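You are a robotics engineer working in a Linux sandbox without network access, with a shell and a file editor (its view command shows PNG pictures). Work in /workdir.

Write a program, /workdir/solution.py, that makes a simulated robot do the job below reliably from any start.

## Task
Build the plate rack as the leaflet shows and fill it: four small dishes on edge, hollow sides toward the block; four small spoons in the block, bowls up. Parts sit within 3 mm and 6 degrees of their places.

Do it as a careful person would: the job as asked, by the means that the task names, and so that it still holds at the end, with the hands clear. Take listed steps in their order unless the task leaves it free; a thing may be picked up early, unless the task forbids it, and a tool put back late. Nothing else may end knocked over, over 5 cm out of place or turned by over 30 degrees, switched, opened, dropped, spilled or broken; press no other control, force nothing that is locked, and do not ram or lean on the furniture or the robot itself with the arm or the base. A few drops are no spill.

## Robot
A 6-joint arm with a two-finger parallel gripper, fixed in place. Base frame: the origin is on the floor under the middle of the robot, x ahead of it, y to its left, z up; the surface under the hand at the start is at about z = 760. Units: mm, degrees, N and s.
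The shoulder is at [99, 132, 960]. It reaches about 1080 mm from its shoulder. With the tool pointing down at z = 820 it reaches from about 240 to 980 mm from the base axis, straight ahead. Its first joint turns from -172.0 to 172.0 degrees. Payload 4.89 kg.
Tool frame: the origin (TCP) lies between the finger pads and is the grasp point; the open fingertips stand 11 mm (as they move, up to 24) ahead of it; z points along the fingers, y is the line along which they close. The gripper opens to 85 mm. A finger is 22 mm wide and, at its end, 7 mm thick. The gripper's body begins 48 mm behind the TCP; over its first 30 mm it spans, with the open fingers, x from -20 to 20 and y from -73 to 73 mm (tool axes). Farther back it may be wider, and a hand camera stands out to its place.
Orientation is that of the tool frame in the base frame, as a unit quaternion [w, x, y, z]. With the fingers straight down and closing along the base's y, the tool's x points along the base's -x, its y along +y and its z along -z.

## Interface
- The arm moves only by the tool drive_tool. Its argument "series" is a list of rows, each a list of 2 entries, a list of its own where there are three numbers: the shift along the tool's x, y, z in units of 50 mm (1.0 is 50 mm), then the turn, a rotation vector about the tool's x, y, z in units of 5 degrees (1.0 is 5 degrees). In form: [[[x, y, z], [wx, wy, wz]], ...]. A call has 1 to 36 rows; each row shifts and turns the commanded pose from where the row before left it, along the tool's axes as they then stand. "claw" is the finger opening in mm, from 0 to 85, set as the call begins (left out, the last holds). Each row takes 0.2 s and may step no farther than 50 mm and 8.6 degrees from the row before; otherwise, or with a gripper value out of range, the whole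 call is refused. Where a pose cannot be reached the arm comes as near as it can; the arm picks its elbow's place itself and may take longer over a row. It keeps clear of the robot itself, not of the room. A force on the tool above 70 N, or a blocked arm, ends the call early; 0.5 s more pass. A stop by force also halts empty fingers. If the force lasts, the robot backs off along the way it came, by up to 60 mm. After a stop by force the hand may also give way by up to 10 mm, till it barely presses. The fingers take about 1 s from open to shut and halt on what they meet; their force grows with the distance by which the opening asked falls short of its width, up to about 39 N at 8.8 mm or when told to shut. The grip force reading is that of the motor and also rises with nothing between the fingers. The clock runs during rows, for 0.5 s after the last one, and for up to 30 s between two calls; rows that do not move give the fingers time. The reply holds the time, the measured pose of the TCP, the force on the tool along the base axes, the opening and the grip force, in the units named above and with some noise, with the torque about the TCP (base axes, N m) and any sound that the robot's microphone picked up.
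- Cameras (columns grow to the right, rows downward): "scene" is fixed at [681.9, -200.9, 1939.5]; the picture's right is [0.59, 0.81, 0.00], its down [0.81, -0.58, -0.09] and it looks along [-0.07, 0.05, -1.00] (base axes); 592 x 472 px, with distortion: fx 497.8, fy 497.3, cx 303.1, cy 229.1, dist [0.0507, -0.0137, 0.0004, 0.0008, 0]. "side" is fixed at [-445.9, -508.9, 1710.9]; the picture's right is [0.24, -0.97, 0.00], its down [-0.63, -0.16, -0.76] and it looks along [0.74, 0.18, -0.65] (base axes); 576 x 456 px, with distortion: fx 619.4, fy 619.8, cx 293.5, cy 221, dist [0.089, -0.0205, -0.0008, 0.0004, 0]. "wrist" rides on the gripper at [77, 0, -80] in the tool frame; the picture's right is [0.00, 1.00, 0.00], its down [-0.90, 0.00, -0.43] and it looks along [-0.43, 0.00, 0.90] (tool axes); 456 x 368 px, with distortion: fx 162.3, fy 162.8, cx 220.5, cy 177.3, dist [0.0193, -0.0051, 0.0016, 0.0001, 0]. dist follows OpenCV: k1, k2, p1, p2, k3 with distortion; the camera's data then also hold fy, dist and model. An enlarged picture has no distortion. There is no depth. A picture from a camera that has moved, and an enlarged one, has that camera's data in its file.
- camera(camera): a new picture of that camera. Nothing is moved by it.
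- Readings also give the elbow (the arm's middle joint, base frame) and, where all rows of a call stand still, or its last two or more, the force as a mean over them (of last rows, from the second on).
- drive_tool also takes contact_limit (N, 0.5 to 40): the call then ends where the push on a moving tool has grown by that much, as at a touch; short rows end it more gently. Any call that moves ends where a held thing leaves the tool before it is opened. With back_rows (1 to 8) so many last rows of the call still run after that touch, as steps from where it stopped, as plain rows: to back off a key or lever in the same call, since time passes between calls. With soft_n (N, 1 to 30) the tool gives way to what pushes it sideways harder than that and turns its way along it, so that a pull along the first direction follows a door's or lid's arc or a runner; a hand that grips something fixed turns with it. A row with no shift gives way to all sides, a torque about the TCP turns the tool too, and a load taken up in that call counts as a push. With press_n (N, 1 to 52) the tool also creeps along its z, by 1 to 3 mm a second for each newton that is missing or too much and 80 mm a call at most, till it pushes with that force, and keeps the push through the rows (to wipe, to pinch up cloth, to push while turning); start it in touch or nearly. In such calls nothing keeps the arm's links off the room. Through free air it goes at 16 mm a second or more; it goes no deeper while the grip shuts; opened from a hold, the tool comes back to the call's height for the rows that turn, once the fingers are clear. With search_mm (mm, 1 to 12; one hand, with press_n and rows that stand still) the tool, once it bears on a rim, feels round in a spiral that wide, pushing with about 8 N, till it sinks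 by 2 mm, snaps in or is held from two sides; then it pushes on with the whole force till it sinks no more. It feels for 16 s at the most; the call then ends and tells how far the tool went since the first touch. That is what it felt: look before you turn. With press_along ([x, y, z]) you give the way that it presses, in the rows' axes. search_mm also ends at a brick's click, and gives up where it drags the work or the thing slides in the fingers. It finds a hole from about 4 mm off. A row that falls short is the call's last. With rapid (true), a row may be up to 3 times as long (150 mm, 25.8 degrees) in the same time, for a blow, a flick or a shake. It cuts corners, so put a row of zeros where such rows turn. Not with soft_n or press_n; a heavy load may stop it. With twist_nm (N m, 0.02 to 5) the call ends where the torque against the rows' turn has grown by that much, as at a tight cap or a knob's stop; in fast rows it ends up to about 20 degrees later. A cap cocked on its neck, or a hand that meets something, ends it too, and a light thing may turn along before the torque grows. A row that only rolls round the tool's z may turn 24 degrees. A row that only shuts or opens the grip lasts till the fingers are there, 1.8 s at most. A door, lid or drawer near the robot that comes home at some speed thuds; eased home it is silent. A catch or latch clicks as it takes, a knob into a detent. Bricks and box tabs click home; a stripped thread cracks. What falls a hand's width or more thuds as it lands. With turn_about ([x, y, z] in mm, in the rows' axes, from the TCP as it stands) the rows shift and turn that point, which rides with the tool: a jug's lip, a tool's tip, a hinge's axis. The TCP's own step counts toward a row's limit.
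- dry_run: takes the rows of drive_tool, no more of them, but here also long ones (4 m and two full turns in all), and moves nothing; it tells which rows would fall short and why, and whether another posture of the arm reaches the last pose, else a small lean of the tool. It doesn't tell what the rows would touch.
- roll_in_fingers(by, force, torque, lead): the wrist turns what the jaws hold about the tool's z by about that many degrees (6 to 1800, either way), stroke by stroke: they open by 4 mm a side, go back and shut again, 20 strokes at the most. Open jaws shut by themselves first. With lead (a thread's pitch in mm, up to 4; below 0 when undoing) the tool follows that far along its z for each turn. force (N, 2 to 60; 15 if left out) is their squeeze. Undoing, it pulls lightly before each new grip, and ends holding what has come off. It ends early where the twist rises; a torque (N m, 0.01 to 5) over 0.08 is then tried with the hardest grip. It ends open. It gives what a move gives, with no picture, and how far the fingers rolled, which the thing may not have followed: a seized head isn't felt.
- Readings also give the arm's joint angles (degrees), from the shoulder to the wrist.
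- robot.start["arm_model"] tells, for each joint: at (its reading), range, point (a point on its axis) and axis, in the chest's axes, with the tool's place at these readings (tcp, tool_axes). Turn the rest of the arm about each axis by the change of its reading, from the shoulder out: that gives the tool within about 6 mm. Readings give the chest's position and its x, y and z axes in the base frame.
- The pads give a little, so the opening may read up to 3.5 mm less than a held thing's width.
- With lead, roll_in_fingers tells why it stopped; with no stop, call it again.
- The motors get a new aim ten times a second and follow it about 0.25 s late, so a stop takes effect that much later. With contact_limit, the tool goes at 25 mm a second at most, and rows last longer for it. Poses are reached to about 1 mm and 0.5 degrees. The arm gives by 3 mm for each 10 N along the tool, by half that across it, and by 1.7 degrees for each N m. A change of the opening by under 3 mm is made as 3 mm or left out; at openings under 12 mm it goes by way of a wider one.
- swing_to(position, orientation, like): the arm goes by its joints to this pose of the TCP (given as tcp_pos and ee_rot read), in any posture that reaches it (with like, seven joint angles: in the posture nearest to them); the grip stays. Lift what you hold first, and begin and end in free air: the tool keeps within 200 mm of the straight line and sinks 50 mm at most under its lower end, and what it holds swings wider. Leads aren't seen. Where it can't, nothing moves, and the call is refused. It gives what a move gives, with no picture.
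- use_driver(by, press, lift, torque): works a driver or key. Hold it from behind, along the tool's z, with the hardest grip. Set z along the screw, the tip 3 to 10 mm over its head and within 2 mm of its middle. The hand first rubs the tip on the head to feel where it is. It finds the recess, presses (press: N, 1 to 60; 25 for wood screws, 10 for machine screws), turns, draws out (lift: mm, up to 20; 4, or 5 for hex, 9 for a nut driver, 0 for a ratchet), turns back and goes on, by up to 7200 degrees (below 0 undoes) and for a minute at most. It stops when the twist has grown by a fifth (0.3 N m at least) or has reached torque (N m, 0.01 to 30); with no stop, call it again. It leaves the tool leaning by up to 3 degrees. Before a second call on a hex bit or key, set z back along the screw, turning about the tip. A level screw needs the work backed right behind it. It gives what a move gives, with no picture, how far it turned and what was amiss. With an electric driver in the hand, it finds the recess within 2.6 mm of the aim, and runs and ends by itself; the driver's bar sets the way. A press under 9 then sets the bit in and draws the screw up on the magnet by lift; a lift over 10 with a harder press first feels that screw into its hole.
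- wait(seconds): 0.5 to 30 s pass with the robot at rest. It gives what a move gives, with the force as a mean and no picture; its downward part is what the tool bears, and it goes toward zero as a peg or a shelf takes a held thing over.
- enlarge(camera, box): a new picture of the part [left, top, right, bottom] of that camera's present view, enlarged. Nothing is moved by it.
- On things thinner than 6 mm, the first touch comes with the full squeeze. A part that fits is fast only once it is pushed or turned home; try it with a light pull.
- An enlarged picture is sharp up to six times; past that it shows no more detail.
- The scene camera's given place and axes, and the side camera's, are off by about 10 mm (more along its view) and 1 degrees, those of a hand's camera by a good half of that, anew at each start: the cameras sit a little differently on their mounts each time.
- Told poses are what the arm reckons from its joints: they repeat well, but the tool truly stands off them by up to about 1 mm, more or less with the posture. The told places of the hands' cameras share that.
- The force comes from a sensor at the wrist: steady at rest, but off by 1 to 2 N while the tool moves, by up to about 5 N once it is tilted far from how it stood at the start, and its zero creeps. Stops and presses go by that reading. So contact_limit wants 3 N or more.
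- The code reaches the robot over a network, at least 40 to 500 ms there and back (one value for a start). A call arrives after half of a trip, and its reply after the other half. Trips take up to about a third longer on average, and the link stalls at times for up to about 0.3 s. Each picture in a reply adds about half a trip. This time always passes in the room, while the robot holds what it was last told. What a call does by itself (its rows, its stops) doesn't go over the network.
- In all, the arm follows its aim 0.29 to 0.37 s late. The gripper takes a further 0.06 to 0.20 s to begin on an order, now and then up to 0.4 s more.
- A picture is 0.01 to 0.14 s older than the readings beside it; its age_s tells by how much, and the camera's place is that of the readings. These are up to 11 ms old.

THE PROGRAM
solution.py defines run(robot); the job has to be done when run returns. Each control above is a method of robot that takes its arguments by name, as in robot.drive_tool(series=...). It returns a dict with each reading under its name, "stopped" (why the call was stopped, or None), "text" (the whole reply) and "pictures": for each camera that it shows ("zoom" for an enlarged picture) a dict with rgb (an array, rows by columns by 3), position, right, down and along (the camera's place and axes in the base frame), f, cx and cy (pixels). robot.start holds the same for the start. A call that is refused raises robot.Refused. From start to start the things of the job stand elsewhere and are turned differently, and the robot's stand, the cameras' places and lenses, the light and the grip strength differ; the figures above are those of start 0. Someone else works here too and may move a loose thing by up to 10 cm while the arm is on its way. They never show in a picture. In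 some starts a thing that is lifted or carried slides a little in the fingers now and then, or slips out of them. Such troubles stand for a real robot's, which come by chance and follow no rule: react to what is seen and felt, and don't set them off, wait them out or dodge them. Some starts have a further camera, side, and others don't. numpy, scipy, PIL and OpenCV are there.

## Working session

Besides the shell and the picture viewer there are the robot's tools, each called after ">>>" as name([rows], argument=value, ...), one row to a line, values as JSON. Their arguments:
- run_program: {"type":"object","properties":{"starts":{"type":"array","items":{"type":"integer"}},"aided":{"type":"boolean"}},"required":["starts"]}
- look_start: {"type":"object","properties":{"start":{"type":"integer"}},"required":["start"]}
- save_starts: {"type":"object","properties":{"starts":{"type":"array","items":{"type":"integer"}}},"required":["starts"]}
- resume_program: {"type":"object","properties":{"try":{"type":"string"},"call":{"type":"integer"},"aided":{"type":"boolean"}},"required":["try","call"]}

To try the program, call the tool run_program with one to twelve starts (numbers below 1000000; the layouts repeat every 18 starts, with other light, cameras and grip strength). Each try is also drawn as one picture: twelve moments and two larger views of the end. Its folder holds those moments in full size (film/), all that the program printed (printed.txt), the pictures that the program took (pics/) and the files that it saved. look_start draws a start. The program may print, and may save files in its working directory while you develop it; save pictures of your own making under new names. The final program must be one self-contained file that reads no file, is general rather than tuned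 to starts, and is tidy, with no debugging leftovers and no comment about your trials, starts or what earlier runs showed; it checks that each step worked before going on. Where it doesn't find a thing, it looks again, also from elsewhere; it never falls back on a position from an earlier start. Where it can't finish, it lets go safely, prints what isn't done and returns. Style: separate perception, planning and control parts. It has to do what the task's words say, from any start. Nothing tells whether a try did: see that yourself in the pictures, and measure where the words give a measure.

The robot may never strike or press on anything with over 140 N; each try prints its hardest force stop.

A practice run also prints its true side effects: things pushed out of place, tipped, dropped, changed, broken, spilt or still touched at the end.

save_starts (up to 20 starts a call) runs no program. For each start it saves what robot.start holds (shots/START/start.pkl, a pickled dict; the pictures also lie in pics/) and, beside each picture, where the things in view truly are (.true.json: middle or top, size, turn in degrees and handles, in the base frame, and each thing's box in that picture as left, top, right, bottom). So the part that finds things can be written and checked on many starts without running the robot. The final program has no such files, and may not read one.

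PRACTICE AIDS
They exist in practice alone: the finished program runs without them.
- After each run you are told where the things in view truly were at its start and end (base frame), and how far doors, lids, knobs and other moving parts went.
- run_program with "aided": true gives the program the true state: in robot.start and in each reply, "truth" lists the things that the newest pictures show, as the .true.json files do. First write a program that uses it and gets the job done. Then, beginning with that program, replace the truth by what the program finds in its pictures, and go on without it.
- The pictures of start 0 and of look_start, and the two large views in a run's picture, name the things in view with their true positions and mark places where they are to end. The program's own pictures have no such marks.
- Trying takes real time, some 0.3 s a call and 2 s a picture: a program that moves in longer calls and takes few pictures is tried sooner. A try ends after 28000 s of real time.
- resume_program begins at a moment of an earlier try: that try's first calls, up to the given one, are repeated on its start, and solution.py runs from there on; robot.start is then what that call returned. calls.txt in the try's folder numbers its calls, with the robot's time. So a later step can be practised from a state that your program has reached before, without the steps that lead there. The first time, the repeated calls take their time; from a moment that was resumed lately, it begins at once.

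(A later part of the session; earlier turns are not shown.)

```bash
cd /workdir; cat src/20_perception.py src/22_search.py
```

```text
# ----------------------------------------------------------------------------------------
# Perception: cameras, and outlines fitted to the edges in their pictures
# ----------------------------------------------------------------------------------------


def sample(image, pixels):
    pixels = pixels.astype(np.float32)
    return cv2.remap(image, pixels[..., 0], pixels[..., 1], cv2.INTER_LINEAR, borderMode=cv2.BORDER_CONSTANT)


def gradients(rgb):
    """The slopes of brightness and colour along a picture's columns and rows."""
    light = np.sqrt(cv2.GaussianBlur(rgb.astype(np.float32), (0, 0), 0.8) + 4)
    mix = (2 * light - light.mean(2, keepdims=True)) / np.float32(np.sqrt(3))
    return [cv2.Sobel(mix, cv2.CV_32F, dx, 1 - dx, ksize=3) / 8 for dx in (1, 0)]


class View:
    """A picture with its camera's pose; one from the hand also knows the tool's pose and opening."""

    def __init__(self, picture, eye, tool=None, opening=None):
        self.rgb = np.ascontiguousarray(np.asarray(picture['rgb'])[..., :3])
        self.eye, self.tool, self.opening = eye, tool, opening
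        self.size = np.array(self.rgb.shape[1::-1])
        self.focal = np.array([picture['f'], picture.get('fy', picture['f'])])
        self.centre = np.array([picture['cx'], picture['cy']])
        self.lens = np.asarray(picture.get('dist', np.zeros(5)), float)

    @cached_property
    def slopes(self):
        return gradients(self.rgb)

    def project(self, points):
        local = apply(inverse(self.eye), points)
        flat = local[..., :2] / np.maximum(local[..., 2:], 1.0)
        if self.lens.any():
            k1, k2, p1, p2, k3 = self.lens
            x, y = flat[..., 0], flat[..., 1]
            square = np.minimum(x * x + y * y, 4.0)
            gain = 1 + square * (k1 + square * (k2 + square * k3))
            flat = np.stack([x * gain + 2 * p1 * x * y + p2 * (square + 2 * x * x),
                             y * gain + 2 * p2 * x * y + p1 * (square + 2 * y * y)], -1)
        return self.centre + self.focal * flat

    def on_plane(self, pixels, plane):
        """Where the pixels' rays meet the x-y plane of a pose."""
        flat = (np.atleast_2d(pixels) - self.centre) / self.focal
        if self.lens.any():
            flat = cv2.undistortPoints(flat[:, None], np.eye(3), self.lens)[:, 0]
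        rays = np.c_[flat, np.ones(len(flat))] @ self.eye[:3, :3].T
        lengths = (plane[:3, 3] - self.eye[:3, 3]) @ plane[:3, 2] / (rays @ plane[:3, 2])
        return self.eye[:3, 3] + rays * lengths[:, None]

    def shows(self, points):
        """Which points are in the picture and not behind the fingers."""
        pixels = self.project(points)
        shown = (pixels > 2).all(-1) & (pixels < self.size - 3).all(-1)
        shown &= unit(points - self.eye[:3, 3]) @ self.eye[:3, 2] > 0.3
        if self.opening is None:
            return shown
        local, eye = (apply(inverse(self.tool), p) for p in (points, self.eye[:3, 3]))
        for x in (13, 6, 0, -6, -12):
            share = (x - eye[0]) / np.minimum(local[..., 0] - eye[0], -1e-6)
            crossing = eye + share[..., None] * (local - eye)
            back = fingertip(self.opening) - crossing[..., 2]
            aside = np.abs(crossing[..., 1]) - self.opening / 2
            thickness = np.interp(back, [6, 8, 36, 42, 50], [9.5, 16, 18, 40, 70])
            shown &= ~((share < 1) & (back > -2) & (aside < thickness) & ((aside > -1.5) | (back > 36)))
        return shown


def edge_strength(slopes, normals, floor=0.15):
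    """From 0 to 1, how clearly the slopes run across an edge and not along it."""
    slope_x, slope_y = slopes
    x, y = normals[..., :1], normals[..., 1:]
    across = np.linalg.norm(slope_x * x + slope_y * y, axis=-1)
    along = np.linalg.norm(slope_y * x - slope_x * y, axis=-1)
    excess = np.maximum(across - along, 0)
    return 0.9 * excess ** 2 / (excess ** 2 + floor ** 2) + 0.1 * np.minimum(excess, 1)


def nearby_edges(view, rows, reach, keep=5):
    """For the shown rows of a placed outline: which they are, the way across them, and the
    offsets and strengths of the best edges along that way."""
    points, tangents, radii = rows[:, :3], rows[:, 3:6], rows[:, 6:]
    across = np.cross(tangents, unit(points - view.eye[:3, 3]))
    sines = np.linalg.norm(across, axis=1)
    across /= sines[:, None] + 1e-9
    shown = (sines > 0.12) & view.shows(points + across * radii) & view.shows(points - across * radii)
    points, tangents, radii, across = points[shown], tangents[shown], radii[shown], across[shown]
    if not shown.any():
        return shown, across, np.zeros((0, keep)), np.zeros((0, keep))
    pixels = view.project(points)
    along = unit(view.project(points + 0.1 * tangents) - pixels)[:, None]
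    normals = along[..., ::-1] * [1, -1]
    scales = ((view.project(points + 0.1 * across) - pixels) * normals[:, 0]).sum(1, keepdims=True) / 0.1
    step = min(0.7 / np.median(np.abs(scales)), reach / 3)
    offsets = np.arange(-np.ceil(reach / step) - 1, np.ceil(reach / step) + 2) * step

    def slopes(aside):
        spots = pixels[:, None] + (scales * (offsets + aside))[..., None] * normals
        return np.array([sum(sample(slope, spots + k * along) for k in (-2, 0, 2)) / 3 for slope in view.slopes])

    if radii.any():
        left, right = slopes(radii), slopes(-radii)
        profile = np.sqrt(edge_strength(left, normals) * edge_strength(right, normals))
        profile = np.minimum(profile, edge_strength((left - right) / 2, normals))
    else:
        profile = edge_strength(slopes(0), normals)
    before, here, after = profile[:, :-2], profile[:, 1:-1], profile[:, 2:]
    peaks = np.where((here > before) & (here >= after), here, 0)
    best = np.argsort(-peaks * (1 - 0.2 * np.abs(offsets[1:-1]) / reach), axis=1)[:, :keep]
    before, here, after, peaks = (np.take_along_axis(a, best, 1) for a in (before, here, after, peaks))
    between = np.clip(0.5 * (before - after) / np.minimum(before - 2 * here + after, -1e-9), -0.5, 0.5)
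    return shown, across, offsets[1:-1][best] + step * between, peaks


class Fit(NamedTuple):
    """A pose, how well the shown outline lies on edges there (0 to 1), and how much of it was shown."""
    pose: np.ndarray
    quality: float
    shown: int


def fit(views, outline, guess, spread, reaches=(8, 3, 1.5), tolerance=0.5, about=None):
    """Moves an outline onto the pictures' edges.

    The spread tells how far the guess may be off, as three shifts and three turns in the axes
    of the pose 'about' (the guess itself if there is none).
    """
    about = guess if about is None else about
    own, lengthwise = inverse(about) @ guess, np.abs(outline[:, 3]) > 0.7
    outline = moved_outline(own, outline)
    basis = np.diag(np.asarray(spread, float))[np.asarray(spread) > 0]
    state, identity, chance = np.zeros(len(basis)), np.eye(len(basis)), np.random.default_rng(0)
    for reach in reaches:
        rows = moved_outline(about @ nudge(state @ basis), outline)
        motions = np.stack([apply(about @ nudge((state + 1e-3 * e) @ basis), outline[:, :3]) - rows[:, :3]
                            for e in identity], -1) / 1e-3
        found = [nearby_edges(view, rows, reach) for view in views]
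        slopes = np.concatenate([np.einsum('ni,nik->nk', across, motions[shown]) for shown, across, _, _ in found])
        offsets = np.concatenate([edges[2] for edges in found]) + (slopes @ state)[:, None]
        weights = np.concatenate([edges[3] for edges in found])
        if len(slopes) < 8 or weights.sum() < 1:
            return Fit(guess, 0.0, len(slopes))

        def support(states, width):
            return weights * np.exp(-0.5 * (((states @ slopes.T)[:, :, None] - offsets) / width) ** 2)

        def merit(states, width):
            return support(states, width).max(2).sum(1) - (states ** 2).sum(1)

        width, states = max(tolerance, reach / 10), state[None]
        if reach != reaches[-1]:
            picks = chance.choice(offsets.size, (500, len(basis)), p=(weights / weights.sum()).ravel())
            a, b = slopes[picks // offsets.shape[1]], offsets.ravel()[picks][..., None]
            drawn = np.linalg.solve(a.transpose(0, 2, 1) @ a + identity * width ** 2, a.transpose(0, 2, 1) @ b)
            states = np.r_[states, drawn[..., 0]]
            states = states[np.argsort(-merit(states, 2 * width))[:24]]
        for soft in width * np.array([2, 1.5, 1, 1, 1, 1]):
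            backing = support(states, soft)
            weight, offset = backing.max(2), offsets[np.arange(len(offsets)), backing.argmax(2)]
            normal = (slopes.T * weight[:, None]) @ slopes + 2 * soft ** 2 * identity
            states = np.linalg.solve(normal, ((weight * offset) @ slopes)[..., None])[..., 0]
        state = states[np.argmax(merit(states, width))]
    backing = support(state[None], width).max(2)[0]
    lengthwise = np.concatenate([lengthwise[edges[0]] for edges in found])
    shares = [backing[group].mean() for group in (lengthwise, ~lengthwise) if group.sum() >= 4]
    return Fit(about @ nudge(state @ basis) @ own, len(shares) / np.sum(1 / np.maximum(shares, 1e-6)), len(slopes))


class Survey:
    """Pictures laid onto level planes round a spot, where outlines are sought at any place and turn.

    A crisp survey keeps only the crests of the edges.
    """

    CELL = 2.5

    def __init__(self, views, centre, radius, crisp=False):
        self.views, self.crisp, self.spectra = views, crisp, {}
        self.count = fft.next_fast_len(int(2 * radius / self.CELL))
        self.corner = np.asarray(centre[:2], float) - self.count * self.CELL / 2

    def edges(self, rgb):
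        """The edges of a picture, as complex numbers with twice their direction."""
        slope_x, slope_y = gradients(rgb)
        field = (slope_x + 1j * slope_y) ** 2 @ np.ones(3, np.float32)
        power = np.abs(field)
        if not self.crisp:
            return field / (power + 0.03)
        crest = np.maximum(np.sqrt(power) - cv2.GaussianBlur(np.sqrt(power), (0, 0), 1.5), 0)
        return field / (power + 1e-9) * crest / (crest + 0.02)

    def spectrum(self, height):
        """The transform of the edges on one plane."""
        if height not in self.spectra:
            few = self.count // 6
            steps = ((np.arange(few) + 0.5) * self.count / few - 0.5) * self.CELL
            x, y = np.meshgrid(self.corner[0] + steps, self.corner[1] + steps)
            points = np.dstack([x, y, np.full_like(x, height)])
            total, cover = np.zeros((self.count, self.count), np.complex64), 0.15
            for view in self.views:
                weight = view.shows(points) * unit(view.eye[:3, 3] - points)[..., 2] ** 3
                if weight.any():
                    pixels, weight = (cv2.resize(a.astype(np.float32), total.shape) for a in (view.project(points), weight))
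                    total += weight * self.edges(sample(view.rgb, pixels))
                    cover += weight
            self.spectra[height] = fft.fft2(total / cover)
        return self.spectra[height]

    def candidates(self, outline, rest, turns, count):
        """The likeliest poses of an outline that lies as 'rest' tells, turned about the vertical, with their scores.

        Edges that run on beyond the outline's ends count against it.
        """
        rows = moved_outline(rest, outline)
        rows = rows[np.abs(rows[:, 5]) < 0.95]
        heights = np.round(rest[2, 3] / 4) * 4 + np.round((rows[:, 2] - rest[2, 3]) / 12) * 12
        length, best, best_turn = np.ptp(rows[:, 0]) + 8, -np.inf, 0
        for degrees in turns:
            product = 0
            for height in np.unique(heights):
                template = np.zeros((self.count, self.count), np.complex64)
                for offset, weight in ((0, 1), (length, -0.25), (-length, -0.25)):
                    layer = moved_outline(turn(UP, degrees) @ shift(offset, 0, 0), rows[heights == height])
                    cells = np.round(layer[:, :2] / self.CELL).astype(int) % self.count
                    np.add.at(template, (cells[:, 1], cells[:, 0]), weight * (layer[:, 4] - 1j * layer[:, 3]) ** 2)
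                product = product + self.spectrum(height) * fft.fft2(template).conj()
            score = fft.ifft2(product).real / (rows[:, 3:5] ** 2).sum()
            best, best_turn = np.maximum(best, score), np.where(score > best, degrees, best_turn)
        peaks = np.argwhere(best == ndimage.maximum_filter(best, 9))
        peaks = peaks[np.argsort(-best[tuple(peaks.T)])[:count]]
        return [(best[row, column], shift(*self.corner + self.CELL * np.array([column, row]), 0)
                 @ turn(UP, best_turn[row, column]) @ rest) for row, column in peaks]


class Lie(NamedTuple):
    """A way to lie on the table: the poses above it, the turns to try, how loosely such a pose holds,
    and the least quality of a true fit."""
    poses: list
    turns: range
    spread: tuple
    least: float


def toppled(bar, tips):
    """The pose of a divider whose top bar and leg tips are at these heights."""
    return shift(0, 0, bar) @ turn(EX, np.degrees(np.arccos((bar - tips) / LEG)))


def slanted(*entries):
    """Poses at these heights, with their x axes sloping by these angles."""
    return [shift(0, 0, height) @ turn(EY, degrees) for height, degrees in entries]


LAID_OUT = {
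    BASE: Lie([shift(0, 0, BASE_HEIGHT)], range(0, 180, 3), (4, 4, 0, 0, 0, 2), 0.45),
    LEAFLET: Lie([np.eye(4)], range(0, 360, 3), (5, 5, 0, 0, 0, 2), 0.36),
    BLOCK: Lie([shift(0, 0, 64)], range(0, 180, 5), (4, 4, 4, 4, 4, 3), 0.52),
    DISH: Lie([shift(0, 0, 25)], range(1), (8, 8, 4, 6, 6, 0), 0.48),
    SPOON: Lie([shift(0, 0, 19)], range(0, 360, 5), (4, 3, 3, 0, 2, 3), 0.55),
    DIVIDER: Lie([shift(0, 0, 134)], range(0, 180, 5), (4, 4, 3, 3, 1, 2), 0.35)}
FALLEN = {
    DIVIDER: Lie([toppled(*heights) for heights in ((4, 4), (16, 16), (28, 28), (28, 4), (4, 28), (52, 14), (76, 14),
                                                    (100, 14), (124, 14))], range(0, 360, 6), (5, 8, 5, 6, 3, 6), 0.42),
    BLOCK: Lie(slanted((62, 0), (72, 0), (82, 0), (92, 0), (74, 12), (88, 12)), range(0, 360, 6), (4, 4, 5, 8, 5, 3), 0.5),
    DISH: Lie(slanted((18, 0), (28, 0), (40, 0), (152, 0), (30, 10), (38, 20), (48, 35), (62, 55), (72, 75), (150, 20)),
              range(0, 360, 15), (8, 8, 6, 8, 8, 0), 0.48),
    SPOON: Lie(slanted((3, 0), (11, 0), (21, 0), (30, 0), (82, 0), *[(height, way * degrees) for way in (1, -1) for height, degrees in (
        (11, 8), (23, 8), (21, 16), (40, 32), (60, 55))]), range(0, 360, 5), (4, 3, 5, 10, 5, 3), 0.52)}


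class Thing:
    """A thing of some kind in a pose; if it was found in pictures, how it lies and how good the fit was."""

    def __init__(self, kind, where, lie=None, quality=0.0):
        self.kind, self.pose, self.lie, self.quality = kind, where, lie, quality

    @property
    def points(self):
        return apply(self.pose, self.kind.outline[:, :3])

    @property
    def fallen(self):
        return self.lie is not LAID_OUT[self.kind]

    def clashes(self, others):
        """Tells whether it shares so much of its edges or of its room with other things that it can't be real."""
        points, akin = self.points, [other.points for other in others if other.kind is self.kind]
        if akin and np.mean(cdist(points, np.concatenate(akin)).min(1) < 6) > 0.25:
            return True
        return np.mean(distances(balls(points, 0), bulk_of(others)) < -5) > 0.05


def bulk_of(things):
    return [solid for thing in things for solid in thing.kind.bulk(thing.pose)]


def examine(views, kind, lie, guess):
    """The thing that far views show near a guess; those that show it edge on are left out, as any long edge fits there."""
    points = apply(guess, kind.outline[:, :3])
    views = [view for view in views if view.shows(points).mean() > 0.3
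             and abs(unit(apply(inverse(guess), view.eye[:3, 3]) - kind.middle) @ kind.normal) > 0.11]
    if len(views) < 2:
        return Thing(kind, guess, lie)
    result = fit(views, kind.outline, guess, lie.spread, (2 * lie.spread[0] + 2, 5, 3), 1.2)
    return Thing(kind, result.pose, lie, result.quality / (1 + 0.3 * len(points) / max(result.shown, 1)))


def greyness(views, points):
    """From 0 to 1, how free of colour the views are at the points: steel is, wood and boards are not."""
    colours = np.concatenate([sample(view.rgb, view.project(points)[None])[0, view.shows(points)] for view in views]) + 10.0
    return np.sum(colours.min(1) / colours.max(1)) / max(len(colours), 1)


def find(survey, kind, lie, table, count, others=()):
    """The things of a kind that lie in that way in a survey, beside the others that are known, the surest first."""
    guesses = [entry for rest in lie.poses
               for entry in survey.candidates(kind.outline, shift(0, 0, table) @ rest, lie.turns, 2 * count)]
    if kind in STEEL:
        guesses = [(score * greyness(survey.views, apply(guess, kind.balls[:, :3])), guess) for score, guess in guesses]
    guesses = (guess for _, guess in sorted(guesses, key=lambda entry: -entry[0]) if not Thing(kind, guess).clashes(others))
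    things = [examine(survey.views, kind, lie, guess) for guess in itertools.islice(guesses, count + 2 * len(lie.poses))]
    return sorted((thing for thing in things if thing.quality > lie.least), key=lambda thing: -thing.quality)


def measure(views, thing):
    """The best fit of a thing in near views, from its pose and from those that are easily taken for it."""
    guesses = [thing.pose]
    if thing.kind is DIVIDER and thing.pose[2, 2] < 0.5:
        guesses.append(thing.pose @ turn_at([0, 0, -CROSSBAR / 2], EX, 180))
    if thing.kind is SPOON and thing.fallen:
        guesses += [thing.pose @ turn(EX, degrees) for degrees in (-60, -30, 30, 60, 90)]
    result = max((fit(views, thing.kind.outline, guess, thing.lie.spread) for guess in guesses), key=lambda result: result.quality)
    if thing.fallen:
        result = fit(views, thing.kind.outline, result.pose, thing.lie.spread)
    return result


def fit_rack(views, base, built):
    """The base near the pose that it had."""
    outline = rack_outline(built, apply(inverse(base), np.mean([view.eye[:3, 3] for view in views], axis=0)))
    return fit(views, outline, base, (3, 3, 0, 0, 0, 1))


def held_outline(kind, eye):
    """What shows of a thing in the fingers, from an eye given in its axes."""
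    return dish_profile(eye) if kind is DISH else HELD_SPOON if kind is SPOON else kind.outline


def fit_held(view, kind, where, play):
    """The pose of a thing in the fingers; if it is not near where it sat, it is sought further off."""
    pads = apply(inverse(where) @ view.tool, [[0, 0, fingertip(0) - 6]])
    about, play = where @ shift(kind.outline[cdist(pads, kind.outline[:, :3]).argmin(), :3]), np.array(play)

    def attempt(slip, spread, reaches):
        guess = about @ nudge(slip) @ inverse(about) @ where
        return fit([view], held_outline(kind, apply(inverse(guess), view.eye[:3, 3])), guess, spread, reaches, about=about)

    best = attempt(np.zeros(6), play, (8, 3, 1.5))
    for turns, looseness, reaches in ((range(-16, 17, 4), 1, (8, 3, 1.5)), (range(-48, 49, 12), 3, (20, 8, 3, 1.5))):
        if best.quality < 0.45:
            slips = [np.eye(6)[axis] * degrees for axis in (3, 4, 5) if play[axis] > 1.5 for degrees in turns]
            other = max((attempt(slip, play * np.where(play > 0.6, looseness, 1), reaches) for slip in slips),
                        key=lambda result: result.quality * np.sqrt(min(result.shown / max(best.shown, 1), 1)))
            best = other if other.quality > best.quality + 0.1 else best
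    return best


STANDING = {DIVIDER: 0.26, BLOCK: 0.35, DISH: 0.41, SPOON: 0.36}   # the least quality of a true fit on the rack


def fit_standing(views, place, base):
    """A part in its place on the rack, where it may lean a little; a dish leans back on a divider."""
    where, kind, spread = base @ place.pose, place.kind, (1.5, 1.5, 1.5, 2.5, 2.5, 2)
    foot = pose(base[:3, :3], [*where[:2, 3], base[2, 3] + place.sunk])
    if kind is DISH:
        where, spread = where @ turn_at([-RIM, 0, 0], EY, 4), (1.5, 1.5, 1, 0, 1, 1)
    rows = above(base[2, 3] + (RIM if kind is DISH else place.sunk), where, kind.outline)
    return fit(views, rows, where, spread, (9, 4, 1.5), about=foot)


class Sighting(NamedTuple):
    """The bare base in a picture: its pose, the holes that show, and their middles in that picture."""
    view: View
    pose: np.ndarray
    holes: np.ndarray
    pixels: np.ndarray


def sight_base(view, spot):
    """Seeks the pattern of the base's holes among the dark dots on the level plane round a spot."""
    reach = 330
    origin = spot - [reach, reach, 0]
    cells = np.dstack([*np.meshgrid(*[np.arange(2 * reach)] * 2), np.zeros((2 * reach, 2 * reach))])
    flat = sample(view.rgb, view.project(origin + cells))
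    ground = cv2.medianBlur(flat, 21).astype(np.float32) + 1
    wood = (ground[..., 0] > 1.5 * ground[..., 2]).astype(np.float32)
    dark = wood * np.maximum(1 - flat[..., 0] / ground[..., 0], 0)
    dots = cv2.GaussianBlur(dark, (0, 0), 2) - cv2.GaussianBlur(dark, (0, 0), 4)
    peaks = (dots == ndimage.maximum_filter(dots, 13)) & (dots > 0.03)
    spots = cells[peaks] @ [1, 1j, 0]
    first, second = np.nonzero(np.abs(np.abs(spots - spots[:, None]) / (2 * HOLE_Y) - 1) < 0.06)
    if not 0 < len(first) < 30000:
        return None
    factors = (spots[second] - spots[first]) / (2j * HOLE_Y)
    origins = (spots[first] + spots[second]) / 2 - factors * DIVIDER_ROW[2]

    def read(image, points):
        places = origins[:, None] + factors[:, None] * (points @ [1, 1j, 0])
        return ndimage.map_coordinates(image, [places.imag, places.real], order=1), places

    hits, places = read(np.exp(-(ndimage.distance_transform_edt(~peaks) / 5) ** 2), HOLES)
    wooden = read(wood, corners([-125, -80, -35, 40, 90, 135], [-20, 20], [0]))[0].mean(1)
    best = np.argmax(hits.mean(1) + 0.4 * wooden)
    seen = hits[best] > 0.4
    if seen.sum() < 9 or wooden[best] < 0.6:
        return None
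    middles = np.array([dot_middle(dark, [place.real, place.imag]) for place in places[best, seen]])
    where = frame(origin + [origins[best].real, origins[best].imag, 0], UP, [factors[best].real, factors[best].imag, 0])
    return Sighting(view, where, HOLES[seen], view.project(origin + np.c_[middles, np.zeros(len(middles))]))


def dot_middle(dark, middle):
    offsets = np.dstack(np.meshgrid(*[np.linspace(-8, 8, 33)] * 2))
    for radius in (8, 6, 5, 5):
        patch = sample(dark, middle + offsets) * (np.linalg.norm(offsets, axis=2) < radius)
        weight = np.clip(patch / (patch.max() + 1e-9), 0.25, 0.65) - 0.25
        middle = middle + np.einsum('ij,ijk->k', weight, offsets) / (weight.sum() + 1e-9)
    return middle


def calibrate(sightings, base):
    """The camera's mount and the base's pose that explain the holes in several views, and the error left."""
    def poses(state):
        return HAND_CAMERA @ nudge(state[:6]), base @ nudge([*state[6:9], 0, 0, state[9]])

    def errors(state):
        mount, where = poses(state)
        parts = [state[:6] / [30, 30, 30, 5, 5, 5], state[8:9] / 3]
        for view, _, holes, pixels in sightings:
            view.eye = view.tool @ mount
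            distance = np.linalg.norm(view.eye[:3, 3] - apply(where, holes.mean(0)))
            parts.append(((view.project(apply(where, holes)) - pixels) * distance / view.focal).ravel())
        return np.concatenate(parts)

    state = least_squares(errors, least_squares(errors, np.zeros(10)).x, loss='soft_l1', f_scale=0.3).x
    return *poses(state), np.percentile(np.abs(errors(state)), 90)
```

```bash
cd /workdir; cat src/30_planning.py
```

```text
# ----------------------------------------------------------------------------------------
# Planning: the arm's postures, what is in its way, routes and grasps
# ----------------------------------------------------------------------------------------


class Posture(NamedTuple):
    angles: np.ndarray      # the first joint, the wrist's pitch and roll, and the last joint
    limbs: np.ndarray       # balls that cover the arm
    spare: float            # the angle that is left to the nearest limit


class Kinematics:
    """The arm with its elbow up, from the model that the robot gives of itself."""

    def __init__(self, start):
        model = start['arm_model']
        chest = pose(np.array(start['chest axes']).T, start['chest position'])
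        self.foot, shoulder, _, elbow, forearm, link, wrist = apply(chest, model['point'])
        left = chest[:3, :3] @ model['axis'][1]
        self.shoulder_side, self.elbow_side, self.wrist_side = np.array([shoulder, elbow, wrist]) @ left - self.foot @ left
        self.upper_arm = np.linalg.norm(np.cross(elbow - shoulder, left))
        self.forearm = np.linalg.norm(np.cross(forearm - elbow, left))
        pointing = chest[:3, :3] @ model['axis'][6]
        self.link = np.linalg.norm(np.cross(wrist - link, pointing))
        self.hand = (apply(chest, model['tcp']) - link) @ pointing
        self.low, self.high = np.delete(np.array(model['range']), 2, 0).T
        self.stand = [Solid(shift(self.foot - 50 * UP), (72, 72, 120), True),
                      Solid(shift(self.foot - [110, 0, 260]), (210, 130, 100))]

    @staticmethod
    def attitude(angles):
        swing, pitch, roll, spin = angles
        return turn(UP, swing) @ turn(EY, -pitch) @ turn(EX, roll) @ TOOL_DOWN @ turn(UP, spin)

    def posture(self, tool):
        """The arm's posture at a pose of the tool, or None if that is out of its range."""
        x, z = tool[:3, 0], tool[:3, 2]
        wrist = tool[:3, 3] - self.hand * z - self.foot
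        reach = np.hypot(wrist[0], wrist[1])
        if reach < self.wrist_side + 40:
            return None
        swing = bearing(wrist) - np.degrees(np.arcsin(self.wrist_side / reach))
        ahead, left = heading(swing), heading(swing + 90)
        roll = np.degrees(np.arcsin(np.clip(z @ left, -1, 1)))
        if abs(roll) > 80:
            return None
        link = unit(np.cross(z, left))
        pitch = bearing([link @ ahead, link[2]])
        spin = bearing([-link @ x, np.cross(link, z) @ x])
        joint = wrist - self.link * link
        span = np.hypot(joint @ ahead, joint[2])
        bend = (span ** 2 - self.upper_arm ** 2 - self.forearm ** 2) / (2 * self.upper_arm * self.forearm)
        if abs(bend) >= 1:
            return None
        bend = np.arccos(bend)
        lean = np.arctan2(joint @ ahead, joint[2]) - np.arctan2(np.sin(bend), self.upper_arm / self.forearm + np.cos(bend))
        joints = np.array([swing, np.degrees(lean), np.degrees(bend), np.degrees(lean + bend) + pitch, 90 + roll, spin])
        spare = min(*joints - self.low, *self.high - joints, joints[2] - 11, 75 - abs(roll))
        if spare < -3:
            return None
        elbow = self.upper_arm * (np.sin(lean) * ahead + np.cos(lean) * UP)
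        end = joint - (self.wrist_side - self.elbow_side) * left
        limbs = np.r_[beads(self.shoulder_side * left, elbow + self.shoulder_side * left, 9, 55),
                      beads(elbow + self.elbow_side * left, end, 11, 43),
                      beads(end - 22 * left, joint, 5, 44),
                      beads(joint - 22 * link, wrist, 4, 44)]
        return Posture(np.array([swing, pitch, roll, spin]), moved_balls(shift(self.foot), limbs), spare)


def gap_between(first, second):
    apart_by = np.linalg.norm(first[:, None, :3] - second[None, :, :3], axis=2)
    return (apart_by - first[:, None, 3] - second[None, :, 3]).min()


class Planner:
    """Judges poses and finds routes among the solids that it is given, for the arm and its load."""

    def __init__(self, kinematics, solids, load=None):
        self.kinematics, self.solids, self.load = kinematics, solids, load

    def clearance(self, tool, extras=None):
        """The least gap that the arm leaves, with further balls that ride with the tool.

        A joint's limit counts like a thing in the way.  The load's gap counts twice, so that it is carried low.
        """
        posture = self.kinematics.posture(tool)
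        if posture is None:
            return -np.inf
        limbs = posture.limbs
        hand = moved_balls(tool, PALM if extras is None else np.r_[PALM, extras])
        gaps = [distances(np.r_[limbs[9:], hand], self.solids).min(),
                distances(np.r_[limbs[16:], hand], self.kinematics.stand).min(),
                gap_between(limbs[:20], hand[3:]),
                gap_between(limbs[:9], np.r_[limbs[24:], hand[:3]]) + 10,
                8 * (posture.spare - 4)]
        if self.load:
            carried = moved_balls(tool @ self.load.pose, self.load.kind.balls)
            gaps += [2 * distances(carried, self.solids + self.kinematics.stand).min(), gap_between(limbs[:20], carried)]
        return min(gaps)

    def lifted(self, tool, height):
        """The pose raised to the height, and drawn in toward the robot as far as its reach demands."""
        raised = shift(0, 0, max(height - tool[2, 3], 0)) @ tool
        for back in range(0, 300, 15) if height > tool[2, 3] else []:
            choice = shift(-back * level(tool[:3, 3] - self.kinematics.foot)) @ raised
            posture = self.kinematics.posture(choice)
            if posture and posture.spare > 7:
                return choice
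        return raised

    def path(self, start, goal, height, bulge):
        """Poses that rise to the height, cross while the wrist turns, and sink, with eased corners."""
        ends = [self.kinematics.posture(tool) for tool in (start, goal)]
        a, b = start[:3, 3], goal[:3, 3]
        spin = apart(start, goal)[1] if None in ends else np.abs(ends[1].angles - ends[0].angles)[1:].sum()
        over_a, over_b = (self.lifted(tool, height)[:3, 3] for tool in (start, goal))
        middle = (over_a + over_b) / 2 + bulge * level(a + b)
        keys = np.c_[[a, over_a, middle, over_b, b], [0, 0, 0.5, 1, 1]]
        steps = np.diff(keys, axis=0)
        times = np.r_[0, np.cumsum(np.maximum(np.linalg.norm(steps[:, :3], axis=1) / 38, steps[:, 3] * spin / 6))]
        marks = np.linspace(0, times[-1], int(np.ceil(times[-1])) + 1)
        keys = np.array([np.interp(marks, times + 1e-9 * np.arange(5), column) for column in keys.T]).T
        keys = ndimage.convolve1d(np.r_[keys, keys[-1:]], [0.25, 0.5, 0.25], axis=0, mode='nearest')
        poses = []
        for *place, share in keys:
            attitude = blend(start, goal, share) if None in ends else \
                self.kinematics.attitude((1 - share) * ends[0].angles + share * ends[1].angles)
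            poses.append(pose(attitude[:3, :3], place))
        return poses

    def routes(self, start, goal, extras):
        """Free routes between two poses, the short and roomy ones first."""
        limits = [max(self.clearance(tool, extras), -60) for tool in (start, goal)]
        if limits[1] < -2:
            return
        top = max(start[2, 3], goal[2, 3])
        shapes = [(-np.inf, 0)] + [(top + rise, bulge) for bulge in (0, -90, 90) for rise in (0, 20, 45, 80, 130, 200, 300)]
        tight = []
        for shape in shapes:
            poses = self.path(start, goal, *shape)
            checked = poses + [blend(a, b, 0.5) for a, b in zip([start] + poses, poses)]
            wanted = np.full(len(checked), 30.0)
            for end, limit in zip((start, goal), limits):
                aside = [np.hypot(*(tool - end)[:2, 3]) + 2 * apart(end, tool)[1] for tool in checked]
                wanted = np.minimum(wanted, limit + np.array(aside) / 4 - 2)
            gaps = np.array([self.clearance(tool, extras) for tool in checked])
            if np.all(gaps >= wanted):
                yield poses
            elif np.all(gaps >= np.minimum(wanted, 10)):
                tight.append((np.min(gaps - wanted), poses))
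        for _, poses in sorted(tight, key=lambda entry: -entry[0]):
            yield poses

    def viewpoints(self, mount, target, distance, count, extras):
        """Sets of poses that see the target from so many sides, the nearest and most upright first."""
        slants = [(0, 0)] + [(degrees, way) for degrees in (20, 40) for way in range(0, 360, 45)]
        wishes = sorted(itertools.product((0, 180, 45, -45, 90, -90, 135, -135), slants),
                        key=lambda wish: min(abs(wish[0]), 190 - abs(wish[0])) + 3 * wish[1][0])
        for further, (spin, (degrees, way)) in itertools.product((0, 80, 170), wishes):
            middle = turn(heading(way), degrees) @ frame([0, 0, 0], -UP, -level(target)) @ turn(UP, spin)
            tools = [view_pose(mount, target, distance + further, middle @ turn(heading(360 * side / count), 14))
                     for side in range(count)]
            if all(self.clearance(tool, extras) > 22 for tool in tools):
                yield tools

    def vantages(self, mount, target, distance, azimuth, extras):
        """Poses that look down on the target at a slant, from about that direction."""
        for slant, aside, spin in itertools.product((45, 35, 25), (0, 12, -12), (0, 180, 60, -60, 120, -120)):
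            way = heading(azimuth + aside)
            attitude = turn(np.cross(UP, way), slant) @ frame([0, 0, 0], -UP, -way) @ turn(UP, spin)
            tool = view_pose(mount, target, distance, attitude)
            if self.clearance(tool, extras) > 22:
                yield tool

    def circuit(self, mount, target, distance, extras):
        """Poses that see the target from all round, with the hand turned in different ways and looking past it."""
        for index, (spin, glance) in enumerate(((-80, 25), (0, -25), (0, 25), (80, 25), (150, -25))):
            upright = frame([0, 0, 0], -UP, -level(target)) @ turn(UP, spin)
            for tilt, aside in itertools.product((25, 12), (0, 40, -40, 80, -80, 120, -120)):
                attitude = turn(heading(bearing(target) + 144 * index + aside), tilt) @ upright
                tool = view_pose(mount, target, distance, attitude) @ turn_at(mount[:3, 3], EX, glance)
                if self.clearance(tool, extras) > 22:
                    yield tool
                    break


def view_pose(mount, target, distance, attitude):
    """The tool's pose that shows the target clear of the fingers, along the attitude's z."""
    axes = (attitude @ turn(EY, 6))[:3, :3]
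    return pose(axes, target - distance * attitude[:3, 2] - axes @ mount[:3, 3])


class Bench:
    """What is known of the table: the base with the parts on it, the leaflet, and the loose things."""

    def __init__(self):
        self.table, self.base, self.leaflet = TABLE, None, None
        self.built, self.loose, self.row = [], [], [-350, 350]
        self.vacated, self.phantoms, self.failed_grasps = [], [], []

    def free_places(self, kind=None):
        return [place for place in PLACES if kind in (None, place.kind) and place not in self.built]

    def next_place(self):
        """The leaflet's order; spoons go in from the robot's side, so the farthest slot comes first."""
        places = self.free_places(self.free_places()[0].kind)
        return max(places, key=lambda place: np.linalg.norm((self.base @ place.pose)[:2, 3]) * (place.kind is SPOON))

    def rack(self):
        return [Thing(BASE, self.base)] + [Thing(place.kind, self.base @ place.pose) for place in self.built]

    def doubts(self, thing):
        """How often a near look showed no such thing there."""
        return sum(other.kind is thing.kind and apart(other.pose, thing.pose)[0] < 20 for other in self.phantoms)

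    def lacks(self, kind):
        return sum(thing.kind is kind and not self.doubts(thing) for thing in self.loose) < len(self.free_places(kind))

    def known(self):
        return self.rack() + [Thing(LEAFLET, self.leaflet)] + self.loose

    def admit(self, things):
        """Takes up those of the things, which are of one kind, that are likeliest to be real and meant for the rack."""
        for thing in sorted(things, key=lambda thing: thing.lie.least - thing.quality + 0.2 * self.doubts(thing)):
            aside, behind, _ = apply(inverse(self.leaflet), thing.points.mean(0))
            wanted = sum(other.kind is thing.kind for other in self.loose) <= len(self.free_places(thing.kind))
            if wanted and thing.quality > thing.lie.least and behind < 250 and not thing.clashes(self.known()):
                self.loose.append(thing)
                self.row.append(aside)

    def things(self, without=None):
        """The solids of all that stands up from the table."""
        if self.leaflet is None:
            return [Solid(shift(0, 0, self.table), (3000, 3000, LEAFLET_HEIGHT + 10))]
        return self.outskirts() + bulk_of(thing for thing in self.known() if thing is not without)

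    def outskirts(self):
        """The table behind the leaflet and beyond the ends of the row of parts counts as cluttered."""
        return [Solid(self.leaflet @ shift(x, y, 0), (500, 500, LEAFLET_HEIGHT))
                for x, y in ((min(self.row) - 650, 470), (max(self.row) + 615, 470), (0, 790))]

    def solids(self, without=None):
        boards = Solid(shift(0, 0, self.table + BOARD - 100), (3000, 3000, 100))
        sockets = [SOCKETS._replace(pose=thing.pose @ SOCKETS.pose) for thing in self.vacated if thing.kind is DIVIDER]
        return [boards] + sockets + self.things(without)


class Grasp(NamedTuple):
    """The tool's pose on a thing, the thing's pose in the tool once it is lifted, and what speaks against it."""
    tool: np.ndarray
    held: np.ndarray
    opening: float
    cost: float
    slack: float = 3    # how far short of that pose the hand may be stopped
    nips: tuple = ()    # the openings through which the fingers shut while it begins to rise
    rough: bool = False  # whether it is left to chance how the thing sits in the fingers


def firm_grasp(tool, *details):
    return Grasp(tool, inverse(tool), *details)


def divider_grasps(where):
    """On the top bar, leaning so that the camera sees the legs from the side; one that lies flat is pinched from above."""
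    def on_bar(spot, lean, pitch, way, depth):
        return shift(spot) @ turn(EX, lean) @ frame([0, 0, 0], -UP, way) @ turn(EY, pitch) @ shift(0, 0, depth - fingertip(0))

    for side, way in itertools.product((1, -1), (EX, -EX)):
        for pitch in (0, 20, -20):
            yield firm_grasp(on_bar([0, 0, 0], 24 * side, pitch, way, 18), 20, abs(pitch) / 3)
        for x, lean in itertools.product((0, 28, -28), (35, 45, 55, 65, 75)):
            yield firm_grasp(on_bar([x, 0, 0], lean * side, 0, way, 16), 16, lean / 5 + abs(x) / 7, 9)
        for x, z, lean in itertools.product((0, 28, -28), (0, -CROSSBAR), range(50, 131, 10)):
            tool = on_bar([x, 0, z], lean * side, 0, way, 8)
            slant = angle_between((where @ tool)[:3, 2], -UP)
            if slant < 25:
                yield firm_grasp(tool, 16, (8 if z else 45) + slant / 2 + abs(x) / 7, 6.3)


def divider_rests(bench):
    """Flat on the base's free half, with the top bar jutting out over an edge, where a finger can get under it."""
    return [frame([*bar, WIRE], outward, np.cross(outward, UP)) for bar, outward in (((80, 100), EY), ((80, -100), -EY), ((186, 0), EX))]


def block_rests(bench):
    """On the table beside the base, away from its free half."""
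    return [shift(x, y, BLOCK_HEIGHT - BASE_HEIGHT) for x in (-110, -70, 270) for y in (-122, 122)]


def spoon_rests(bench):
    """Where spoons were laid out."""
    return [inverse(bench.base) @ thing.pose for thing in bench.vacated if thing.kind is SPOON]


def block_grasps(where):
    for pitch, offset, way in itertools.product((0, 20, -20), (0, 25, -25), (EX, -EX)):
        tool = frame([offset, 0, -4], -UP, way) @ turn(EY, pitch)
        yield firm_grasp(tool, 58, abs(pitch) / 4 + abs(offset) / 4)


def dish_grasps(where, opening=16):
    """On the brim, which turns flat to the pads; where the dish lies flat, leaning outward with one finger low under it."""
    for tilt, direction, side in itertools.product((48, 70, 90), range(0, 360, 12), (1, -1)):
        sin, cos, outward = np.sin(np.radians(tilt)), np.cos(np.radians(tilt)), heading(direction)
        along, across = -(sin * outward + cos * UP), cos * outward - sin * UP
        middle, depth = ((RIM + BRIM) * cos + 1.5 * sin) / 2, (90 - tilt) / 7.5 - BRIM * sin - 0.5
        tool = frame(middle * across + (depth - fingertip(opening)) * along, along, side * np.cross(across, along))
        held = frame([0, -side, fingertip(2) + BRIM + 0.5], -side * EY, -UP)
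        slant = angle_between((where @ tool)[:3, 2], -UP)
        if slant < 62:
            cost = abs(tilt - angle_between(where[:3, 2], UP) - 48) / 4 - 20 * (where[2, :3] @ outward)
            yield Grasp(tool, held, opening, cost, 3.5, (7.5, 4.4) if tilt < 60 else ())


def spoon_grasps(where, opening=19):
    """On the edges of the handle, leaning over the bowl; else a pinch from above, however it is rolled."""
    def on_handle(x, tilt, way):
        along = rotation(EY * tilt) @ -UP
        corner = FINGER_WIDTH / 2 * abs(along[0])
        height = min(1, corner - 5)
        return frame([x, 0, height] - fingertip(opening) * along, along, way), (height - corner - 1.5) / along[2]

    for twin, tilt in itertools.product(SPOON.twins, (50, 55, 45, 60)):
        if abs(where[2, 1]) < 0.4 and (where @ twin)[2, 2] > -0.2:
            tool, slack = on_handle(-19, tilt, UP)
            yield firm_grasp(twin @ tool, opening, abs(tilt - 50) / 2, slack)
    unrolled = turn(EX, np.degrees(np.arctan2(-where[2, 1], where[2, 2])))
    for x, tilt, way in itertools.product((-19, -48, 8), (0, 25, -25), (EX, -EX)):
        tool, slack = on_handle(x, tilt, way)
        cost = 8 + abs(tilt) / 4 + abs(x + 10) / 8
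        yield Grasp(unrolled @ tool, inverse(tool), opening, cost, slack + 5 * abs(where[2, 1]), rough=True)


class Handling(NamedTuple):
    """How a kind of part is taken and set down."""
    grasps: Callable
    width: tuple        # the least and greatest opening at which the fingers hold it
    play: tuple         # how far it may sit off in the fingers: shifts and turns in its own axes
    hover: float        # the height above its place at which it is clear of the rack
    way_in: tuple       # steps from there to just over its seat: along the base, and up
    push: float         # the force with which it may be pushed in
    search: float       # how far round the hand may feel for its seat
    short: float        # how far above its place the hand has to stop
    slack: float        # how much higher still it may be let go
    release: float      # the opening that lets it go
    lift: float = 35    # how far it is raised before it is carried
    rests: Callable = None  # gives poses, in the base's axes, in which it can be laid down to be taken anew


HANDLING = {
    DIVIDER: Handling(divider_grasps, (4, 7.5), play=(2, 0.4, 1, 2, 1, 0.2), hover=30, way_in=((0, HOLE_DEPTH + 4),),
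                      push=8, search=2.5, short=-3, slack=7, release=14, rests=divider_rests),
    BLOCK: Handling(block_grasps, (37.5, 42), play=(2, 0.3, 1, 0.3, 2, 0.2), hover=30, way_in=((0, DOWEL_HEIGHT + 4),),
                    push=8, search=2.5, short=-3, slack=4.5, release=60, rests=block_rests),
    DISH: Handling(dish_grasps, (1.2, 3.5), play=(0, 0, 0.3, 0.5, 0.5, 2),
                   hover=135, way_in=((-6.7, 128), (-6.7, 108.5), (3.8, 108), (3.3, 14), (0, 12)),
                   push=8, search=0, short=-4, slack=16, release=12.5, lift=85),
    SPOON: Handling(spoon_grasps, (8.5, 12.5), play=(2, 0.3, 0.3, 0.5, 2, 0.5), hover=70, way_in=((0, SLOT_DEPTH + 4),),
                    push=4, search=0, short=4, slack=6, release=19, rests=spoon_rests)}


class Plan(NamedTuple):
    """A grasp, the motions that raise the thing, and the pose on the base to which it goes: its place, or else a rest."""
    merit: float
    grasp: Grasp
    way_up: list
    goal: np.ndarray
    direct: bool


def way_up(kind, where, direct):
    """A lying divider would turn in the fingers, so on the way to its place it is first tipped up on its legs."""
    slant, motions = angle_between(where[:3, 2], UP), [np.eye(4)]
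    if kind is DIVIDER and direct and slant > 30:
        motions = [shift(0, 0, 3) @ turn_at(apply(where, -LEG * UP), np.cross(where[:3, 2], UP), degrees)
                   for degrees in np.linspace(0, slant - 25, 6)[1:]]
    return motions + [shift(0, 0, 25) @ motions[-1]]


class GraspPlanner:
    """Finds the ways to take one loose thing."""

    def __init__(self, kinematics, bench, thing):
        self.kinematics, self.bench, self.thing, self.kind = kinematics, bench, thing, thing.kind
        self.planner, self.others = Planner(kinematics, bench.solids(thing)), bench.things(thing)

    def room_to_take(self, where, grasp, motions):
        tool, clearance = where @ grasp.tool, self.planner.clearance
        shallow = tool @ shift(0, 0, -grasp.slack)
        if apply(shallow, finger_corners(grasp.opening))[:, 2].min() < min(self.bench.table + BOARD, self.kind.lowest(where)) - 1:
            return -np.inf
        jaws = np.r_[fingers(grasp.opening), fingers(grasp.opening) * [1, 0, 1, 1]]
        return min(clearance(tool) + 8, clearance(tool @ shift(0, 0, -40)), clearance(shift(0, 0, 105) @ motions[-1] @ tool),
                   *(clearance(motion @ tool) + 8 for motion in motions[2:-1:2]),
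                   2 * distances(moved_balls(shallow, jaws), self.others).min() + 16)

    def room_to_set(self, tool, grasp):
        clearance = self.planner.clearance
        return min(clearance(shift(0, 0, 20) @ tool, fingers(grasp.opening)) + 10, clearance(tool) + 8,
                   clearance(tool @ shift(0, 0, -30)) + 25, clearance(shift(0, 0, 130) @ tool))

    def between(self, where, goals, direct):
        """The plans that bring the thing from a pose to one of the goals, the best first; each goal comes with its cost."""
        plans, motions = [], way_up(self.kind, where, direct)
        for grasp in HANDLING[self.kind].grasps(where) if goals else []:
            if direct and grasp.rough:
                continue
            taking, room = where @ grasp.tool, self.room_to_take(where, grasp, motions)
            failures = sum(np.max(apart(taking, tool) / np.array([25, 8])) < 1 for tool in self.bench.failed_grasps)
            for (cost, goal), twin in itertools.product(goals if room > 4 else [], self.kind.twins):
                setting = self.bench.base @ goal @ twin @ inverse(grasp.held)
                least = min(room, self.room_to_set(setting, grasp), 28)
                if least > 4:
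                    first, last = (self.kinematics.posture(tool).angles[1:] for tool in (taking, setting))
                    effort = np.abs(last - first).sum() / 50 + (abs(first[2]) + abs(last[2])) / 100
                    plans.append(Plan(least - effort - cost - grasp.cost - 12 * failures, grasp, motions, goal @ twin, direct))
        return sorted(plans, key=lambda plan: -plan.merit)

    def gap(self, goal, solids):
        return distances(moved_balls(self.bench.base @ goal, self.kind.balls), solids).min()

    def free_rests(self):
        rests = HANDLING[self.kind].rests
        return [rest for rest in (rests(self.bench) if rests else []) if self.gap(shift(0, 0, 5) @ rest, self.others) > 3]

    def plans(self, place):
        """The plans for a place; a thing that no good grasp takes there goes to a rest from which one does."""
        base, loose = self.bench.base, bulk_of(thing for thing in self.bench.loose if thing is not self.thing)
        goals, rests = [(0, place.pose)] if self.gap(place.pose, loose) > 0 else [], self.free_rests()
        plans = self.between(self.thing.pose, goals, True)
        rested = any(apart(base @ rest, self.thing.pose)[0] < 12 for rest in rests)
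        if plans and plans[0].merit > (-25 if rested else -5):
            return plans
        onward = [(15 - plan.merit, rest) for rest in rests for plan in self.between(base @ rest, goals, True)[:1]]
        plans += self.between(self.thing.pose, sorted(onward, key=lambda entry: entry[0])[:4], False)
        return sorted(plans, key=lambda plan: -plan.merit)

    def asides(self):
        """The plans that only get the thing out of the way."""
        return self.between(self.thing.pose, [(0, rest) for rest in self.free_rests()], False)
```

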